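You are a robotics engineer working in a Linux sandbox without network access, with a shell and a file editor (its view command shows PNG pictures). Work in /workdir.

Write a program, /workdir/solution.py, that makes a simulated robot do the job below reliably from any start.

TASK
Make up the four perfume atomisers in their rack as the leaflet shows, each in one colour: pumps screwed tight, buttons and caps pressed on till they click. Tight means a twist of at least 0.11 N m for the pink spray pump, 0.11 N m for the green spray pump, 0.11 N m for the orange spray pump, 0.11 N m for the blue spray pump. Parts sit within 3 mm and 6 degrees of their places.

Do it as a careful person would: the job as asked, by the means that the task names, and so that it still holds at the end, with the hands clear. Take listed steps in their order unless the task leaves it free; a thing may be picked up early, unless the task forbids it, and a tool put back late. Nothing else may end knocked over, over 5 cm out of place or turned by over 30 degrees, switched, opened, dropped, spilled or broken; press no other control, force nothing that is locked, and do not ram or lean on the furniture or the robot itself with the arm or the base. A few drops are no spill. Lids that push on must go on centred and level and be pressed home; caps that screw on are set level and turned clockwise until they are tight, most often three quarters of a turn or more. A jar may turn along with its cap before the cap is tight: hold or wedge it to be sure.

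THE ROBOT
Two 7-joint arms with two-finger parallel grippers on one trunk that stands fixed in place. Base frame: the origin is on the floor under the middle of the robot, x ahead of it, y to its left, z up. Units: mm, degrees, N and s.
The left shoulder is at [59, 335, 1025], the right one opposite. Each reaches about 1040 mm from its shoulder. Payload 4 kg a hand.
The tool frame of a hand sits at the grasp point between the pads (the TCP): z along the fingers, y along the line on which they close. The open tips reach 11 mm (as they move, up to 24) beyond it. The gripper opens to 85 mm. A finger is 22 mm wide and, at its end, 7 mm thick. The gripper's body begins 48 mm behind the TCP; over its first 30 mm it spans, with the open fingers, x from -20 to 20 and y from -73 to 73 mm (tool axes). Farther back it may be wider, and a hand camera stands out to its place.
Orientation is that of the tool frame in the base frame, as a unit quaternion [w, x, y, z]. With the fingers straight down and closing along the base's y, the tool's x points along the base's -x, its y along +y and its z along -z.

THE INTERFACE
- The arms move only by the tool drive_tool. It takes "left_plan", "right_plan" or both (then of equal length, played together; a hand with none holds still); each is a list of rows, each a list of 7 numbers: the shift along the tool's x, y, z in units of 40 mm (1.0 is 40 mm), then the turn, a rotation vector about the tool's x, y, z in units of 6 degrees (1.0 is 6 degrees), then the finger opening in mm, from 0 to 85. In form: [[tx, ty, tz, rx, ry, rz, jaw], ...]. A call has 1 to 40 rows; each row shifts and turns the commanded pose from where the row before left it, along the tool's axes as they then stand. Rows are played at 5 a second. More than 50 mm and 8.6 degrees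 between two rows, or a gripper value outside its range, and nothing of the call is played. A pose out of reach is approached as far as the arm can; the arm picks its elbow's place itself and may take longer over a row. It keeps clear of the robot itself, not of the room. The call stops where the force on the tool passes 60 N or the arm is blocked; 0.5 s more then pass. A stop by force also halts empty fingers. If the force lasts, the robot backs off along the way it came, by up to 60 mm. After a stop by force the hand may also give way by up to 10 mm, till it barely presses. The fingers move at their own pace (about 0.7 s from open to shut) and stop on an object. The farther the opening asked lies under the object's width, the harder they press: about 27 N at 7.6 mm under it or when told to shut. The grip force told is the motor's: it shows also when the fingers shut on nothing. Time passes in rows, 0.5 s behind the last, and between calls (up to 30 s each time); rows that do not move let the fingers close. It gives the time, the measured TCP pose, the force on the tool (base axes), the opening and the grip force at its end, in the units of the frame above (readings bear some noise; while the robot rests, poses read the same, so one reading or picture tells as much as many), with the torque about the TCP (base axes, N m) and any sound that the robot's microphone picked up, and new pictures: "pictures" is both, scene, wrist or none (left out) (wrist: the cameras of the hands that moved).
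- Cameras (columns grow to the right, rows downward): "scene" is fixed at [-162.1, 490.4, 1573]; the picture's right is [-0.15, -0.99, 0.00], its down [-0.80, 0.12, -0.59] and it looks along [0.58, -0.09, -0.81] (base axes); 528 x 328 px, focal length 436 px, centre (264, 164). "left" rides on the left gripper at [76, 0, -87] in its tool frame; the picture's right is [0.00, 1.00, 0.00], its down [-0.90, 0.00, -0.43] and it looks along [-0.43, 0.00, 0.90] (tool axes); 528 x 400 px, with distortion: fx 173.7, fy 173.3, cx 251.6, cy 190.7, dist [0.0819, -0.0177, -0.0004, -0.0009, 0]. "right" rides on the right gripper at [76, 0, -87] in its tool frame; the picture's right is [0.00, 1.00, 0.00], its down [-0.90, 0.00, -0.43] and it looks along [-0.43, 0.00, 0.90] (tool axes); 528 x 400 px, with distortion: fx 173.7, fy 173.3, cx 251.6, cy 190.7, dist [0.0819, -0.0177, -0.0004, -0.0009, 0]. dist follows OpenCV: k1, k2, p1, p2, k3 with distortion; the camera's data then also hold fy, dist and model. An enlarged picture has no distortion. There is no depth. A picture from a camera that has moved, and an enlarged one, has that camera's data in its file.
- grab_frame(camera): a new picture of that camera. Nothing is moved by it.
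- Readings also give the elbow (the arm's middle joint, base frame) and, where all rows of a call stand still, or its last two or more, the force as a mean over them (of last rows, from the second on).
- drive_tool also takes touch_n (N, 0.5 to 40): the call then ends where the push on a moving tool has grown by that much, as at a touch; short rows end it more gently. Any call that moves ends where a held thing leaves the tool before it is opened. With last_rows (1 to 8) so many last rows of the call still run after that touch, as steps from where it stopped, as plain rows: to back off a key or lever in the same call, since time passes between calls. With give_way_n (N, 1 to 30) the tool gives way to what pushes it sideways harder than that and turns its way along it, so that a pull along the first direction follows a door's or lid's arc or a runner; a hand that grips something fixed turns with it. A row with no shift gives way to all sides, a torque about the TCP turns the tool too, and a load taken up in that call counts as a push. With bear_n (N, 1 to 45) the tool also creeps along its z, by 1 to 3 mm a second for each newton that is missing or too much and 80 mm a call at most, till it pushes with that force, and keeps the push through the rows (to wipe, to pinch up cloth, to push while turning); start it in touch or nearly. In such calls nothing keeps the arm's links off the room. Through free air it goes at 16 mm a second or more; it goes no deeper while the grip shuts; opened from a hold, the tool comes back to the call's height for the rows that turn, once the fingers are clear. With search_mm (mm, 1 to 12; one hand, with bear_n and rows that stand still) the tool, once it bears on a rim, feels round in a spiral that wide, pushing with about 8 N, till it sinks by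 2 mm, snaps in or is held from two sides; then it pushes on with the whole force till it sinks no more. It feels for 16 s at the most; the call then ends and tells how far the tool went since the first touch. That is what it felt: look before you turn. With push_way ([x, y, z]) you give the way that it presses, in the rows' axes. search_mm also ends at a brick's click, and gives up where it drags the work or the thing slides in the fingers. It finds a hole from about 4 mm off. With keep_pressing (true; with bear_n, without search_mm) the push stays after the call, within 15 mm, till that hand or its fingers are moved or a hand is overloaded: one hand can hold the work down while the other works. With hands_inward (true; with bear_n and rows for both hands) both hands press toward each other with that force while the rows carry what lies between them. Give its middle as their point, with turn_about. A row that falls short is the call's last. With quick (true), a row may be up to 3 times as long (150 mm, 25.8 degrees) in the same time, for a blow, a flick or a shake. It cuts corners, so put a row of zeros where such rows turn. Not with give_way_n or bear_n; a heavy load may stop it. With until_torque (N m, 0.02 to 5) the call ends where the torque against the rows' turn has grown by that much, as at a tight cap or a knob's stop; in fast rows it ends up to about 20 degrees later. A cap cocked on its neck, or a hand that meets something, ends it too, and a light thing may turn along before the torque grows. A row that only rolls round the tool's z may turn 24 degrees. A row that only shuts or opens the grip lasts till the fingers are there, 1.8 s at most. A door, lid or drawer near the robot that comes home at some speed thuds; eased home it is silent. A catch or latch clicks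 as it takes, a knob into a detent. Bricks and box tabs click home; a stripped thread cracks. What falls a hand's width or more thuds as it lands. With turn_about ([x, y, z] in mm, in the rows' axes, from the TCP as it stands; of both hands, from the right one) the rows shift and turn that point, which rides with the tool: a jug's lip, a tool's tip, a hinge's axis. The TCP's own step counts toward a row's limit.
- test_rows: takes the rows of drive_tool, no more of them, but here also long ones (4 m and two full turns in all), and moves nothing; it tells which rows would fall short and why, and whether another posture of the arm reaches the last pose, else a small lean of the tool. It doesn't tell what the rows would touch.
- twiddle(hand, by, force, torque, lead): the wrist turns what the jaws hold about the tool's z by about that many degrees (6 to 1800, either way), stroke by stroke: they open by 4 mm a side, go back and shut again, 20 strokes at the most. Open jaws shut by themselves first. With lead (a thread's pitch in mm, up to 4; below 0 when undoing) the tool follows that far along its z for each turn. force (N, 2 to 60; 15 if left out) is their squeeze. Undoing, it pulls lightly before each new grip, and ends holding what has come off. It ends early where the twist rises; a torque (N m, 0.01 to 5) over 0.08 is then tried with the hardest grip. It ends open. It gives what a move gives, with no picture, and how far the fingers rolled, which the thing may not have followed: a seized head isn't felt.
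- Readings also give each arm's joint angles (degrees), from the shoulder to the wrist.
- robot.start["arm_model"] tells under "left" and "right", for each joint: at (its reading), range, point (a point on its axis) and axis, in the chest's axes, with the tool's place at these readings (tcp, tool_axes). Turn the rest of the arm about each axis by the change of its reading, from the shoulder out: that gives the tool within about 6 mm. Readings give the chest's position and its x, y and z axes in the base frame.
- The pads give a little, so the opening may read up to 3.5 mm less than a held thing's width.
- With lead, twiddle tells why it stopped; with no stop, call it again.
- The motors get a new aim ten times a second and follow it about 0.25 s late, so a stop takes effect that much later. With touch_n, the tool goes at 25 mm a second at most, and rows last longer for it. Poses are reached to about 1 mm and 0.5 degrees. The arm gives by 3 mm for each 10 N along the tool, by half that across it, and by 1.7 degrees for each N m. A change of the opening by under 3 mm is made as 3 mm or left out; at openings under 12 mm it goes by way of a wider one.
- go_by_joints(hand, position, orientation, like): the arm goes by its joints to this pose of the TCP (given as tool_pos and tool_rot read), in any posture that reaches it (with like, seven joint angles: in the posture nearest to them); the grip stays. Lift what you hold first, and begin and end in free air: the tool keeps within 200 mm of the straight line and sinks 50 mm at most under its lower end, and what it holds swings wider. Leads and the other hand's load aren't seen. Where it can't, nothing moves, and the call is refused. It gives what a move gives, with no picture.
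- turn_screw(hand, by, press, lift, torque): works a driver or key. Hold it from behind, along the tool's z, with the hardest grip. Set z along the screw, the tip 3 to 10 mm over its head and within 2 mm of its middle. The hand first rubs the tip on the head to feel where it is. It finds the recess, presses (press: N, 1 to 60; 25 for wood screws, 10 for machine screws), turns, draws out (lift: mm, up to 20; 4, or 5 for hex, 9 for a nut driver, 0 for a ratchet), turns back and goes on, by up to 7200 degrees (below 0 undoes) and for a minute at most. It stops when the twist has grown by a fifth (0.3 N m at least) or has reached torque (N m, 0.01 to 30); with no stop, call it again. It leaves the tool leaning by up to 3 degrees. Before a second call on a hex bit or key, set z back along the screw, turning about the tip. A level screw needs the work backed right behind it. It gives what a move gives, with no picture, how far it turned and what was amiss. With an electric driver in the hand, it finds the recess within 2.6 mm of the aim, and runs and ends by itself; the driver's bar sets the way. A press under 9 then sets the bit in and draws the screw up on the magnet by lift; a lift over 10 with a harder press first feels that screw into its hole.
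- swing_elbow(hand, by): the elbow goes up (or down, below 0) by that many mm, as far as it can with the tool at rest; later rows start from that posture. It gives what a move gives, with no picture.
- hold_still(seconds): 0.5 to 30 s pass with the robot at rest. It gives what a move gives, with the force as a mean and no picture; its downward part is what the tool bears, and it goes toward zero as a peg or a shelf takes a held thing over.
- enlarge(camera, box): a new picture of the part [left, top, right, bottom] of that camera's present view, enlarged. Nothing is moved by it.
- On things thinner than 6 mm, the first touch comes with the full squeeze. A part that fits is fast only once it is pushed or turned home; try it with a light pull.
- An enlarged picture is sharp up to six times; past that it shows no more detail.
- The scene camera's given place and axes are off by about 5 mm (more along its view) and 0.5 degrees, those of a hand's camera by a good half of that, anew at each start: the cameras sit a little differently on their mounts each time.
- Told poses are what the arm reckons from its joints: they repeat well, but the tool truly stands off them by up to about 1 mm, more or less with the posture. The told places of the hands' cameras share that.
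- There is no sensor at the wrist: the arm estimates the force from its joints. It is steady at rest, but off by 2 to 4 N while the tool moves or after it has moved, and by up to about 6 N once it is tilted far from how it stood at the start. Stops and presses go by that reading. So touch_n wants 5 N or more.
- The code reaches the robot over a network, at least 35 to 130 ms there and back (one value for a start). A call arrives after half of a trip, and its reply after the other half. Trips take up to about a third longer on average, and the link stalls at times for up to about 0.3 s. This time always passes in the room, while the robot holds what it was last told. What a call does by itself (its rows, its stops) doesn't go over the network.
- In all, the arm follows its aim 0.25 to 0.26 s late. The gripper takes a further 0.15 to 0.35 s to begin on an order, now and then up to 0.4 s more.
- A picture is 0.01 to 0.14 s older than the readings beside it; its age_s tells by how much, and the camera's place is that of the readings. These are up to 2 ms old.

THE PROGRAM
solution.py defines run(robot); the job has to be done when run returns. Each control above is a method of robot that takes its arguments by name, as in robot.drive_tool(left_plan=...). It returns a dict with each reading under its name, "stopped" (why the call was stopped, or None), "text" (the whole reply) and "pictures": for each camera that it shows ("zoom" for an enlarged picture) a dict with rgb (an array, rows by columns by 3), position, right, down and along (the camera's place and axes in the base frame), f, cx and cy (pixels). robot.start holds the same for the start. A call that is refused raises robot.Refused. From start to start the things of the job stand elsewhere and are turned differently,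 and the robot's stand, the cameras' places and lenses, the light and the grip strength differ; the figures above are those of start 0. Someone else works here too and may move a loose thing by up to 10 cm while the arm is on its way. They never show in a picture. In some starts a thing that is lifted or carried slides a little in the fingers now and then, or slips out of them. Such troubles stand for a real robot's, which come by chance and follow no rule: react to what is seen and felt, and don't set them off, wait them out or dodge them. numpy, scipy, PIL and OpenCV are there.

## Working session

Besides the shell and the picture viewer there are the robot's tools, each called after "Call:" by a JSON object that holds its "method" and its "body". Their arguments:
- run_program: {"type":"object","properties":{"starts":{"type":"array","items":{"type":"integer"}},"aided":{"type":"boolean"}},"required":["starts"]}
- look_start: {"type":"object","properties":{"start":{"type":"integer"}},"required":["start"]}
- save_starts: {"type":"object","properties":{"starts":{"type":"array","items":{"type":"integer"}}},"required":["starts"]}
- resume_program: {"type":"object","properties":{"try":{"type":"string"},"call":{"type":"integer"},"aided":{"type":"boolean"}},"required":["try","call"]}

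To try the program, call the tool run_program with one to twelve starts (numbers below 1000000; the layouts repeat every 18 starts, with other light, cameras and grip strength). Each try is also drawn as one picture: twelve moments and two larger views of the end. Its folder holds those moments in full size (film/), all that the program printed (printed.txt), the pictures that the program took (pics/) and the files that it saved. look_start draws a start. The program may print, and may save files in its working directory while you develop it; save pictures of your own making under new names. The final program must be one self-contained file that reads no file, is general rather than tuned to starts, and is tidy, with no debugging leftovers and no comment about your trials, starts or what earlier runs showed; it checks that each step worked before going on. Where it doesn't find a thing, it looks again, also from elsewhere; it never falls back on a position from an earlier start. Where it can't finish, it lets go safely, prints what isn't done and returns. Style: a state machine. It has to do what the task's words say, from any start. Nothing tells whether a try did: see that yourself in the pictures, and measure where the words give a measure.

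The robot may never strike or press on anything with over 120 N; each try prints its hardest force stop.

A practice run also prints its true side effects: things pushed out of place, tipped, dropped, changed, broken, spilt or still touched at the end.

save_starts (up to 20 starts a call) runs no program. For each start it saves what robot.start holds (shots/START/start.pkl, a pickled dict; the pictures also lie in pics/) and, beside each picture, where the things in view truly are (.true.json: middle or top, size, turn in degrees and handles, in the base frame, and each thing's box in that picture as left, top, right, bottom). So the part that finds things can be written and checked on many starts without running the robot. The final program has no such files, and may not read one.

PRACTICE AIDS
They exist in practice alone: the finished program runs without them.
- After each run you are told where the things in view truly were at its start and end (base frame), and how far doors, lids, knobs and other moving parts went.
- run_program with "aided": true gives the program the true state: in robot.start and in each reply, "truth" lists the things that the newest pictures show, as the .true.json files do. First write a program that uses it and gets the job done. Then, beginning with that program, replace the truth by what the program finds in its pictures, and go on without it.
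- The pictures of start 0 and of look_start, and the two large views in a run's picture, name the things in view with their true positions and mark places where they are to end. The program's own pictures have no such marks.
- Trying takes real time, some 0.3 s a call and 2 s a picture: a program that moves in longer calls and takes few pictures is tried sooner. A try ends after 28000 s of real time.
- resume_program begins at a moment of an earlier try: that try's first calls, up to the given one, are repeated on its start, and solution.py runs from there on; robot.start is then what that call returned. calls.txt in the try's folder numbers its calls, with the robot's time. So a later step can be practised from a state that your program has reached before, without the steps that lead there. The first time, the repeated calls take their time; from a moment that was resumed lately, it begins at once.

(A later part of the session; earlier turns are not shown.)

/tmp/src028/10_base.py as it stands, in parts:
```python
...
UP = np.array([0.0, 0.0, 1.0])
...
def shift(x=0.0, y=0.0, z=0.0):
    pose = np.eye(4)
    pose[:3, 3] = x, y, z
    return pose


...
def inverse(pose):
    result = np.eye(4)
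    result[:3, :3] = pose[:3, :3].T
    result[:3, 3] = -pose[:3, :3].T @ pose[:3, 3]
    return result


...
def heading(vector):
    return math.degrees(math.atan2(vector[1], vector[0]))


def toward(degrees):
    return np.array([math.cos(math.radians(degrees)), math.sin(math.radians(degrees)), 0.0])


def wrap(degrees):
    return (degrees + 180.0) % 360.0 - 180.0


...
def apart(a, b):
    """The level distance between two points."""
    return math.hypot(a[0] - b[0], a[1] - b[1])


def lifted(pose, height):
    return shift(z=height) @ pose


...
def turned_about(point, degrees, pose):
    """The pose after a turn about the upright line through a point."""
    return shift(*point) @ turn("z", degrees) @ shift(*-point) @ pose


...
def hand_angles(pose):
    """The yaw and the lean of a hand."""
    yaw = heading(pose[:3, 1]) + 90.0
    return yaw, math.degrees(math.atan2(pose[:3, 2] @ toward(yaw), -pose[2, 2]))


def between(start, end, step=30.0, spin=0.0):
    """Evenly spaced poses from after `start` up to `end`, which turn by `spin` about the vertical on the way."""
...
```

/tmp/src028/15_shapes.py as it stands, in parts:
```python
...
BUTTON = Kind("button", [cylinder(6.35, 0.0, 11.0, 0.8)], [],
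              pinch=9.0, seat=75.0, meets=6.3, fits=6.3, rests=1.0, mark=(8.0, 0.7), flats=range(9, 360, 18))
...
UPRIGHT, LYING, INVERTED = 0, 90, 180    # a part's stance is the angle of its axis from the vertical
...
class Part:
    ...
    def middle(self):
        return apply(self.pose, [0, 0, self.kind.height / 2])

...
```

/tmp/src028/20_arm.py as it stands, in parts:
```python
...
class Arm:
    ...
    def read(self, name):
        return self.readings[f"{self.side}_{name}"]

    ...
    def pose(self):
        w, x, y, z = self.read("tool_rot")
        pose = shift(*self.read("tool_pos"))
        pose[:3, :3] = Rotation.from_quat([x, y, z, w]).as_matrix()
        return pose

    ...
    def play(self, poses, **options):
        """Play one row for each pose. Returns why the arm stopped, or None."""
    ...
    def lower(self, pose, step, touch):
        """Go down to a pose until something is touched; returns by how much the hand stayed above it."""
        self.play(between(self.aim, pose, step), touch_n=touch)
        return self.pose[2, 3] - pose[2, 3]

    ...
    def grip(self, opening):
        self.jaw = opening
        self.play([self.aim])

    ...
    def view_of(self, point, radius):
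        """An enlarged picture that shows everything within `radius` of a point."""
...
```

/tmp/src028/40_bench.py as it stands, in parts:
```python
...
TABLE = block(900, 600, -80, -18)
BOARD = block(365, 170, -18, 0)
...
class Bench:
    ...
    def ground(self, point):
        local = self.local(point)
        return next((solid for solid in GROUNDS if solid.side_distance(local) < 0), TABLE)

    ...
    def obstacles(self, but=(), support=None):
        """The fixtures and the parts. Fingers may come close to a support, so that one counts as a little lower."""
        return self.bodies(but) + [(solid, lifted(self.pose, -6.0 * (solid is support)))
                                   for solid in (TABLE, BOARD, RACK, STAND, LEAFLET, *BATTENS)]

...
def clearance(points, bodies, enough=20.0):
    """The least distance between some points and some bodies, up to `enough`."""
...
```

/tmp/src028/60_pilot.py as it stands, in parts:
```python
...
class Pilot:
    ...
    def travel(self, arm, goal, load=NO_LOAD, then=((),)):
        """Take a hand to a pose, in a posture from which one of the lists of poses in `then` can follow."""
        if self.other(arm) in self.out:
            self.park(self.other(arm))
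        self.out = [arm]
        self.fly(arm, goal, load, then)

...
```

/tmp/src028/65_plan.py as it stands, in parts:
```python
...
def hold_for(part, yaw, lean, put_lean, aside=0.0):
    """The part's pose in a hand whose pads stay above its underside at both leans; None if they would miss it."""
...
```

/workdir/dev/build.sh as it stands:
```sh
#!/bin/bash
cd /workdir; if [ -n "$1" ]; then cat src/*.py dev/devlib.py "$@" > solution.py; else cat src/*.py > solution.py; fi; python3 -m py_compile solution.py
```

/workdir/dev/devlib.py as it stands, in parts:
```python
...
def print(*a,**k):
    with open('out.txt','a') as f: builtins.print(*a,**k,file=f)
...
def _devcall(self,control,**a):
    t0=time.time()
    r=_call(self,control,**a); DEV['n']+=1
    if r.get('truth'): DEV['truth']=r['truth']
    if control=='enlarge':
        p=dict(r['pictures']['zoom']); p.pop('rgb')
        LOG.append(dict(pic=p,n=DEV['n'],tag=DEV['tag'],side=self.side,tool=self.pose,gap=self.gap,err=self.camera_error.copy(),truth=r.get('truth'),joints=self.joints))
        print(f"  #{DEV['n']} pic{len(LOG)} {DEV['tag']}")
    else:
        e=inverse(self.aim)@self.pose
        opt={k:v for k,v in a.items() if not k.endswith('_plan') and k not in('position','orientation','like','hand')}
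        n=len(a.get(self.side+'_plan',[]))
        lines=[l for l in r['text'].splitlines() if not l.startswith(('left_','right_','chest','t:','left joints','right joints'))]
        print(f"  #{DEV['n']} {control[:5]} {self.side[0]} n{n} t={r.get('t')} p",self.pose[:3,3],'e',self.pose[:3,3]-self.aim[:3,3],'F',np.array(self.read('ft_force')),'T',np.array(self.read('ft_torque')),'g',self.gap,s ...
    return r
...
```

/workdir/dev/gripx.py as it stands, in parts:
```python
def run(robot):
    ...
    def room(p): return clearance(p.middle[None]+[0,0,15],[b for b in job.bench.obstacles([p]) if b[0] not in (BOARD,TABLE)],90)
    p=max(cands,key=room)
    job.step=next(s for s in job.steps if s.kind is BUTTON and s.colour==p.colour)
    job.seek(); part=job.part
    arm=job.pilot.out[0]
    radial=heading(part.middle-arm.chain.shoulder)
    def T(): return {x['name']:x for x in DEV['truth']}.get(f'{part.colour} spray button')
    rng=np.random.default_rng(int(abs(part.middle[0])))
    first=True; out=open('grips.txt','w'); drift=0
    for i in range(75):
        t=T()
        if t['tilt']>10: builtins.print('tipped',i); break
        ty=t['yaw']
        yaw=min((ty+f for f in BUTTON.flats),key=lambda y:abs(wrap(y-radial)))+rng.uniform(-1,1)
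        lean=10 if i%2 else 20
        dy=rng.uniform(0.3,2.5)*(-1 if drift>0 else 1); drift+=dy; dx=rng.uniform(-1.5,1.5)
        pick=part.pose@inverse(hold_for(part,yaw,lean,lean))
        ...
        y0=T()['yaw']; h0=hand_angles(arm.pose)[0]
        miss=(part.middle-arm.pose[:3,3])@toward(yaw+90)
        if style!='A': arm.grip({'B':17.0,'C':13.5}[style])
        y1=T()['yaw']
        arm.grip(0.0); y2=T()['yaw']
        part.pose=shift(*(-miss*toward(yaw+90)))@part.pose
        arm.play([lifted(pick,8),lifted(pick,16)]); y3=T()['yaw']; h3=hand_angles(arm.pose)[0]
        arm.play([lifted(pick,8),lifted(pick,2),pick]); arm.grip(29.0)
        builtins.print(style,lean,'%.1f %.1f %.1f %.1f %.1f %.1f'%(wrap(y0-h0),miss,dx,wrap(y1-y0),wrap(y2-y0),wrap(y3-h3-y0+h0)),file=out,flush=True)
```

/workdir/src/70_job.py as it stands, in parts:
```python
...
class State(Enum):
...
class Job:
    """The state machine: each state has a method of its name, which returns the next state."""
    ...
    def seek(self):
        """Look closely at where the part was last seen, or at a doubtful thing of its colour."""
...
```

View /workdir/dev/a.png

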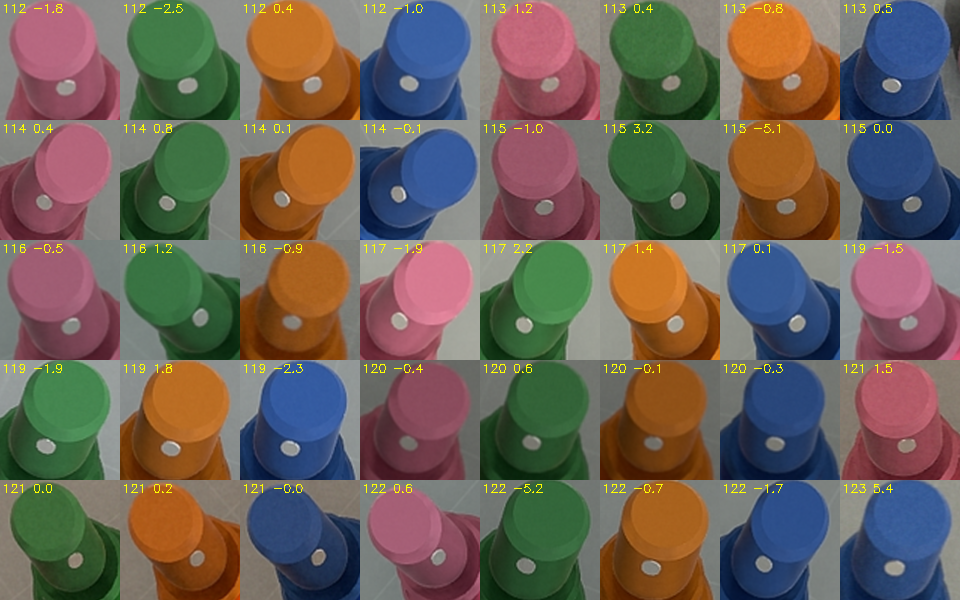

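```bash
cd /workdir; cat > dev/gripy.py <<'EOF'
def run(robot):
    job=Job(robot)
    state=State.FIND_RACK
    while state is not State.CHOOSE:
        state=getattr(job,state.name.lower())()
    cands=[p for p in job.bench.loose if p.kind is BUTTON and p.stance==UPRIGHT and job.bench.ground(p.middle) is BOARD]
    def room(p): return clearance(p.middle[None]+[0,0,15],[b for b in job.bench.obstacles([p]) if b[0] not in (BOARD,TABLE)],90)
    def span(p): return min(apart(a.chain.shoulder,p.middle) for a in job.arms)
    p=max(cands,key=lambda p:room(p)-max(abs(span(p)-540)-60,0)); builtins.print(p,room(p),span(p))
    job.step=next(s for s in job.steps if s.kind is BUTTON and s.colour==p.colour)
    job.seek(); part=job.part
    arm=job.pilot.out[0]
    radial=heading(part.middle-arm.chain.shoulder)
    def T(): return {x['name']:x for x in DEV['truth']}.get(f'{part.colour} spray button')
    def rel(): return wrap(T()['yaw']-hand_angles(arm.pose)[0])
    rng=np.random.default_rng(int(abs(part.middle[0])))
    first=True; out=open('grips.txt','w'); home=part.pose.copy()
    try:
      for i in range(60):
        t=T()
        if t['tilt']>10: builtins.print('tipped',i); break
        yaw=min((t['yaw']+f for f in BUTTON.flats),key=lambda y:abs(wrap(y-radial)))+rng.uniform(-1,1)
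        lean=10 if i%3 else 20
        dx,dy=rng.uniform(-1.5,1.5,2); dz=rng.uniform(-1.3,1.0)
        pick=shift(*(dx*toward(yaw)+dy*toward(yaw+90)+dz*UP))@home@inverse(hold_for(part,yaw,lean,lean))
        arm.jaw=29.0
        if first: job.pilot.travel(arm,lifted(pick,25)); arm.view_of(part.middle,30); first=False
        arm.play(between(arm.aim,lifted(pick,16),10,wrap(yaw-hand_angles(arm.aim)[0]))+[lifted(pick,16)])
        arm.lower(pick,4.0,9.0); r=[rel()]; base=arm.aim
        miss=(home[:3,3]-arm.pose[:3,3])@toward(yaw+90)
        arm.grip(0.0); r.append(rel())
        here=home[:3,3]-miss*toward(yaw+90)+(arm.aim-arm.pose)[:3,3]*[1,1,0]
        arm.play(between(arm.aim,lifted(base,20),8)); r.append(rel())
        a=rng.uniform(40,75)*rng.choice([-1,1]); up=lifted(base,100); far=shift(*60*toward(radial+90*np.sign(a)))@turned_about(here,a,up)
        arm.play(between(arm.aim,up,20)+[up]+between(up,far,32,a)); r.append(rel())
        back=shift(*(home[:3,3]-here))@turned_about(here,18,base)
        arm.play(between(far,lifted(back,100),32,18-a)+between(lifted(back,100),lifted(back,10),20)+[lifted(back,5),back,back]); r.append(rel())
        arm.grip(29.0); r.append(rel())
        builtins.print(lean,'%.1f %.1f %.1f %.1f'%(r[0],miss,dx,dz),*['%.1f'%wrap(x-r[0]) for x in r[1:]],T()['tilt'],arm.read('grasp_force'),file=out,flush=True)
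    except Setback as e: builtins.print(e)
EOF
bash dev/build.sh dev/gripy.py
```

```text
(no output)
```

Call:
{"method": "run_program", "body": {"starts": [45,115,122,123], "aided": true}}

```text
start 45: the program ran to its end; ended at 844 s after 442 calls; force stops 0; side effects: none; picture: runs/029_start45/film.png
truly, at the start (base frame, mm): pink perfume vial middle [408.0, 429.0, 788.0], turned -27.0 degrees; green perfume vial middle [359.0, 539.0, 788.0], turned -155.0 degrees; orange perfume vial middle [353.0, 719.0, 788.0], turned 26.0 degrees; blue perfume vial middle [297.0, 632.0, 788.0], turned -152.0 degrees; pink spray pump middle [699.0, 299.0, 798.0], turned -45.0 degrees; pink spray button middle [395.0, 570.0, 763.0], turned -132.0 degrees; pink atomiser cap middle [752.0, 366.0, 771.0], turned -2.0 degrees; green spray pump middle [777.0, 221.0, 798.0], turned -45.0 degrees; green spray button middle [414.0, 478.0, 763.0], turned -145.0 degrees; green atomiser cap middle [821.0, 252.0, 771.0], turned -163.0 degrees; orange spray pump middle [661.0, 338.0, 798.0], turned -45.0 degrees; orange spray button middle [327.0, 782.0, 746.0], turned 48.0 degrees; orange atomiser cap middle [767.0, 298.0, 771.0], turned -155.0 degrees; blue spray pump middle [738.0, 260.0, 798.0], turned -45.0 degrees; blue spray button middle [397.0, 651.0, 763.0], turned -51.0 degrees; blue atomiser cap middle [485.0, 331.0, 771.0], turned 103.0 degrees
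truly, at the end (base frame, mm): pink perfume vial middle [408.0, 429.0, 788.0], turned -27.0 degrees; green perfume vial middle [359.0, 539.0, 788.0], turned -155.0 degrees; orange perfume vial middle [353.0, 719.0, 788.0], turned 26.0 degrees; blue perfume vial middle [297.0, 632.0, 788.0], turned -152.0 degrees; pink spray pump middle [699.0, 299.0, 798.0], turned -45.0 degrees; pink spray button middle [395.0, 570.0, 763.0], turned -132.0 degrees; pink atomiser cap middle [752.0, 366.0, 771.0], turned -2.0 degrees; green spray pump middle [777.0, 221.0, 798.0], turned -45.0 degrees; green spray button middle [415.0, 478.0, 763.0], turned -145.0 degrees; green atomiser cap middle [821.0, 252.0, 771.0], turned -163.0 degrees; orange spray pump middle [661.0, 338.0, 798.0], turned -45.0 degrees; orange spray button middle [327.0, 782.0, 746.0], turned 48.0 degrees; orange atomiser cap middle [767.0, 298.0, 771.0], turned -155.0 degrees; blue spray pump middle [738.0, 260.0, 798.0], turned -45.0 degrees; blue spray button middle [346.0, 608.0, 763.0], turned -119.0 degrees; blue atomiser cap middle [485.0, 331.0, 771.0], turned 103.0 degrees
blue button 68.79323032352943 463.8843982186163

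start 115: the program ran to its end; ended at 877 s after 450 calls; force stops 0; side effects: none; picture: runs/029_start115/film.png
truly, at the start (base frame, mm): pink perfume vial middle [804.0, 139.0, 788.0], turned -21.0 degrees; green perfume vial middle [610.0, 281.0, 788.0], turned -26.0 degrees; orange perfume vial middle [790.0, 202.0, 788.0], turned -55.0 degrees; blue perfume vial middle [704.0, 334.0, 788.0], turned -133.0 degrees; pink spray pump middle [706.0, -133.0, 798.0], turned -90.0 degrees; pink spray button middle [627.0, 332.0, 763.0], turned 144.0 degrees; pink atomiser cap middle [607.0, -106.0, 771.0], turned -22.0 degrees; green spray pump middle [706.0, -243.0, 798.0], turned -90.0 degrees; green spray button middle [568.0, 464.0, 763.0], turned -21.0 degrees; green atomiser cap middle [787.0, -228.0, 771.0], turned -115.0 degrees; orange spray pump middle [706.0, -78.0, 798.0], turned -90.0 degrees; orange spray button middle [780.0, 382.0, 763.0], turned -155.0 degrees; orange atomiser cap middle [623.0, 16.0, 771.0], turned -77.0 degrees; blue spray pump middle [706.0, -188.0, 798.0], turned -90.0 degrees; blue spray button middle [743.0, 270.0, 763.0], turned 163.0 degrees; blue atomiser cap middle [545.0, -95.0, 771.0], turned 81.0 degrees
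truly, at the end (base frame, mm): pink perfume vial middle [804.0, 139.0, 788.0], turned -21.0 degrees; green perfume vial middle [610.0, 281.0, 788.0], turned -26.0 degrees; orange perfume vial middle [790.0, 202.0, 788.0], turned -55.0 degrees; blue perfume vial middle [704.0, 334.0, 788.0], turned -134.0 degrees; pink spray pump middle [706.0, -133.0, 798.0], turned -90.0 degrees; pink spray button middle [627.0, 332.0, 763.0], turned 144.0 degrees; pink atomiser cap middle [607.0, -106.0, 771.0], turned -22.0 degrees; green spray pump middle [706.0, -243.0, 798.0], turned -90.0 degrees; green spray button middle [560.0, 501.0, 745.0], turned 64.0 degrees; green atomiser cap middle [787.0, -228.0, 771.0], turned -115.0 degrees; orange spray pump middle [706.0, -78.0, 798.0], turned -90.0 degrees; orange spray button middle [780.0, 382.0, 763.0], turned -155.0 degrees; orange atomiser cap middle [623.0, 16.0, 771.0], turned -77.0 degrees; blue spray pump middle [706.0, -188.0, 798.0], turned -90.0 degrees; blue spray button middle [743.0, 270.0, 763.0], turned 163.0 degrees; blue atomiser cap middle [545.0, -95.0, 771.0], turned 81.0 degrees
green button 90 524.3731820528509

start 122: the program ran to its end; ended at 891 s after 450 calls; force stops 0; side effects: none; picture: runs/029_start122/film.png
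truly, at the start (base frame, mm): pink perfume vial middle [789.0, 109.0, 788.0], turned 22.0 degrees; green perfume vial middle [743.0, 254.0, 788.0], turned 9.0 degrees; orange perfume vial middle [724.0, 133.0, 788.0], turned -140.0 degrees; blue perfume vial middle [737.0, 201.0, 788.0], turned -149.0 degrees; pink spray pump middle [706.0, -333.0, 798.0], turned -90.0 degrees; pink spray button middle [651.0, -123.0, 763.0], turned -16.0 degrees; pink atomiser cap middle [622.0, -60.0, 771.0], turned -178.0 degrees; green spray pump middle [706.0, -443.0, 798.0], turned -90.0 degrees; green spray button middle [660.0, 278.0, 745.0], turned 71.0 degrees; green atomiser cap middle [634.0, -371.0, 771.0], turned 116.0 degrees; orange spray pump middle [706.0, -278.0, 798.0], turned -90.0 degrees; orange spray button middle [583.0, 5.0, 763.0], turned -29.0 degrees; orange atomiser cap middle [796.0, -342.0, 771.0], turned -72.0 degrees; blue spray pump middle [706.0, -388.0, 798.0], turned -90.0 degrees; blue spray button middle [580.0, 79.0, 763.0], turned 130.0 degrees; blue atomiser cap middle [573.0, -264.0, 771.0], turned 14.0 degrees
truly, at the end (base frame, mm): pink perfume vial middle [789.0, 109.0, 788.0], turned 22.0 degrees; green perfume vial middle [743.0, 254.0, 788.0], turned 9.0 degrees; orange perfume vial middle [724.0, 133.0, 788.0], turned -140.0 degrees; blue perfume vial middle [737.0, 201.0, 788.0], turned -149.0 degrees; pink spray pump middle [706.0, -333.0, 798.0], turned -90.0 degrees; pink spray button middle [651.0, -123.0, 763.0], turned -16.0 degrees; pink atomiser cap middle [622.0, -60.0, 771.0], turned -178.0 degrees; green spray pump middle [706.0, -443.0, 798.0], turned -90.0 degrees; green spray button middle [660.0, 278.0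, 745.0], turned 71.0 degrees; green atomiser cap middle [634.0, -371.0, 771.0], turned 116.0 degrees; orange spray pump middle [706.0, -278.0, 798.0], turned -90.0 degrees; orange spray button middle [583.0, 5.0, 763.0], turned -29.0 degrees; orange atomiser cap middle [796.0, -342.0, 771.0], turned -72.0 degrees; blue spray pump middle [706.0, -388.0, 798.0], turned -90.0 degrees; blue spray button middle [550.0, 107.0, 763.0], turned 137.0 degrees; blue atomiser cap middle [573.0, -264.0, 771.0], turned 14.0 degrees
blue button 68.14136965002923 577.0327323531723

start 123: the program ran to its end; ended at 905 s after 449 calls; force stops 0; side effects: none; picture: runs/029_start123/film.png
truly, at the start (base frame, mm): pink perfume vial middle [614.0, -1.0, 788.0], turned -109.0 degrees; green perfume vial middle [588.0, 291.0, 788.0], turned -139.0 degrees; orange perfume vial middle [643.0, -84.0, 788.0], turned -97.0 degrees; blue perfume vial middle [755.0, 245.0, 788.0], turned 121.0 degrees; pink spray pump middle [706.0, -233.0, 798.0], turned -90.0 degrees; pink spray button middle [668.0, 240.0, 763.0], turned -90.0 degrees; pink atomiser cap middle [784.0, -328.0, 771.0], turned 112.0 degrees; green spray pump middle [706.0, -343.0, 798.0], turned -90.0 degrees; green spray button middle [569.0, 223.0, 763.0], turned 80.0 degrees; green atomiser cap middle [569.0, -80.0, 771.0], turned 160.0 degrees; orange spray pump middle [706.0, -178.0, 798.0], turned -90.0 degrees; orange spray button middle [606.0, 353.0, 763.0], turned -24.0 degrees; orange atomiser cap middle [610.0, -413.0, 753.0], turned 139.0 degrees; blue spray pump middle [706.0, -288.0, 798.0], turned -90.0 degrees; blue spray button middle [607.0, 227.0, 763.0], turned 17.0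 degrees; blue atomiser cap middle [630.0, -245.0, 771.0], turned 122.0 degrees
truly, at the end (base frame, mm): pink perfume vial middle [614.0, -1.0, 788.0], turned -109.0 degrees; green perfume vial middle [588.0, 291.0, 788.0], turned -139.0 degrees; orange perfume vial middle [643.0, -84.0, 788.0], turned -97.0 degrees; blue perfume vial middle [755.0, 245.0, 788.0], turned 121.0 degrees; pink spray pump middle [706.0, -233.0, 798.0], turned -90.0 degrees; pink spray button middle [671.0, 240.0, 763.0], turned -107.0 degrees; pink atomiser cap middle [784.0, -328.0, 771.0], turned 112.0 degrees; green spray pump middle [706.0, -343.0, 798.0], turned -90.0 degrees; green spray button middle [569.0, 223.0, 763.0], turned 80.0 degrees; green atomiser cap middle [569.0, -80.0, 771.0], turned 160.0 degrees; orange spray pump middle [706.0, -178.0, 798.0], turned -90.0 degrees; orange spray button middle [606.0, 353.0, 763.0], turned -24.0 degrees; orange atomiser cap middle [610.0, -413.0, 753.0], turned 139.0 degrees; blue spray pump middle [706.0, -288.0, 798.0], turned -90.0 degrees; blue spray button middle [607.0, 227.0, 763.0], turned 17.0 degrees; blue atomiser cap middle [630.0, -245.0, 771.0], turned 122.0 degrees
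pink button 57.02945585042182 613.6230214367085
```

```bash
cd /workdir; ls runs | tail -8; cat dev/build.sh; cat dev/gripy.py; for d in runs/029_*; do echo $d; wc -l $d/grips.txt; head -5 $d/grips.txt; done
```

```text
028_start120
028_start121
028_start122
028_start123
029_start115
029_start122
029_start123
029_start45
#!/bin/bash
cd /workdir; if [ -n "$1" ]; then cat src/*.py dev/devlib.py "$@" > solution.py; else cat src/*.py > solution.py; fi; python3 -m py_compile solution.py
def run(robot):
    job=Job(robot)
    state=State.FIND_RACK
    while state is not State.CHOOSE:
        state=getattr(job,state.name.lower())()
    cands=[p for p in job.bench.loose if p.kind is BUTTON and p.stance==UPRIGHT and job.bench.ground(p.middle) is BOARD]
    def room(p): return clearance(p.middle[None]+[0,0,15],[b for b in job.bench.obstacles([p]) if b[0] not in (BOARD,TABLE)],90)
    def span(p): return min(apart(a.chain.shoulder,p.middle) for a in job.arms)
    p=max(cands,key=lambda p:room(p)-max(abs(span(p)-540)-60,0)); builtins.print(p,room(p),span(p))
    job.step=next(s for s in job.steps if s.kind is BUTTON and s.colour==p.colour)
    job.seek(); part=job.part
    arm=job.pilot.out[0]
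    radial=heading(part.middle-arm.chain.shoulder)
    def T(): return {x['name']:x for x in DEV['truth']}.get(f'{part.colour} spray button')
    def rel(): return wrap(T()['yaw']-hand_angles(arm.pose)[0])
    rng=np.random.default_rng(int(abs(part.middle[0])))
    first=True; out=open('grips.txt','w'); home=part.pose.copy()
    try:
      for i in range(60):
        t=T()
        if t['tilt']>10: builtins.print('tipped',i); break
        yaw=min((t['yaw']+f for f in BUTTON.flats),key=lambda y:abs(wrap(y-radial)))+rng.uniform(-1,1)
        lean=10 if i%3 else 20
        dx,dy=rng.uniform(-1.5,1.5,2); dz=rng.uniform(-1.3,1.0)
        pick=shift(*(dx*toward(yaw)+dy*toward(yaw+90)+dz*UP))@home@inverse(hold_for(part,yaw,lean,lean))
        arm.jaw=29.0
        if first: job.pilot.travel(arm,lifted(pick,25)); arm.view_of(part.middle,30); first=False
        arm.play(between(arm.aim,lifted(pick,16),10,wrap(yaw-hand_angles(arm.aim)[0]))+[lifted(pick,16)])
        arm.lower(pick,4.0,9.0); r=[rel()]; base=arm.aim
        miss=(home[:3,3]-arm.pose[:3,3])@toward(yaw+90)
        arm.grip(0.0); r.append(rel())
        here=home[:3,3]-miss*toward(yaw+90)+(arm.aim-arm.pose)[:3,3]*[1,1,0]
        arm.play(between(arm.aim,lifted(base,20),8)); r.append(rel())
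        a=rng.uniform(40,75)*rng.choice([-1,1]); up=lifted(base,100); far=shift(*60*toward(radial+90*np.sign(a)))@turned_about(here,a,up)
        arm.play(between(arm.aim,up,20)+[up]+between(up,far,32,a)); r.append(rel())
        back=shift(*(home[:3,3]-here))@turned_about(here,18,base)
        arm.play(between(far,lifted(back,100),32,18-a)+between(lifted(back,100),lifted(back,10),20)+[lifted(back,5),back,back]); r.append(rel())
        arm.grip(29.0); r.append(rel())
        builtins.print(lean,'%.1f %.1f %.1f %.1f'%(r[0],miss,dx,dz),*['%.1f'%wrap(x-r[0]) for x in r[1:]],T()['tilt'],arm.read('grasp_force'),file=out,flush=True)
    except Setback as e: builtins.print(e)
runs/029_start115
60 runs/029_start115/grips.txt
20 -27.5 0.5 0.8 0.1 0.0 0.0 -0.0 0.2 0.2 0 0.1
10 -8.5 -1.5 -0.6 0.4 0.0 0.0 0.3 -0.1 -0.1 0 0.0
10 9.4 -1.0 -0.1 0.0 0.0 0.0 0.5 9.2 9.1 0 0.0
20 45.5 1.1 -1.1 -0.5 0.0 -0.1 -44.2 -17.9 -17.9 0 0.0
10 44.8 -1.2 1.2 -0.1 0.0 0.0 66.1 -18.0 -18.0 0 0.2
runs/029_start122
60 runs/029_start122/grips.txt
20 99.8 1.5 -1.2 0.4 0.0 0.0 -0.2 -0.7 -0.7 0 0.1
10 117.0 -0.3 -0.9 -0.0 0.0 0.0 -0.2 0.2 0.2 0 0.2
10 135.5 1.3 -0.4 0.1 0.0 0.0 -0.1 -0.1 -0.1 0 0.1
20 153.6 0.4 -0.0 -0.8 0.5 0.5 0.1 0.3 0.3 0 0.1
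10 170.5 0.2 0.5 0.1 0.1 -0.0 0.0 0.2 0.2 0 0.1
runs/029_start123
60 runs/029_start123/grips.txt
20 -80.0 -0.5 1.1 0.5 -0.1 -0.1 -0.3 -0.1 -0.1 0 0.0
10 -63.2 -1.1 1.3 -0.0 -0.0 -0.0 -0.4 0.0 0.0 0 0.0
10 -44.0 1.7 -0.3 -0.4 0.0 0.0 -0.2 0.0 0.0 0 0.1
20 -26.0 -0.4 -1.1 0.7 0.0 0.0 0.2 -0.0 -0.0 0 0.0
10 -8.1 -0.3 -0.9 0.1 0.0 0.0 -0.3 0.3 0.0 0 0.1
runs/029_start45
60 runs/029_start45/grips.txt
20 -98.7 -1.1 -0.9 -1.0 -1.0 -0.9 -0.2 -1.0 -1.0 0 0.1
10 -80.5 -1.3 -0.4 -0.0 0.0 0.0 0.6 0.9 0.9 0 0.0
10 -62.6 -1.0 1.2 -0.6 -1.0 -1.0 -0.4 -1.1 -1.1 0 0.0
20 -44.3 -0.8 -1.0 -0.6 0.1 0.1 1.0 0.2 0.2 0 0.1
10 -27.2 -1.3 -1.3 -0.1 0.0 0.0 0.1 0.1 0.1 0 0.0
```

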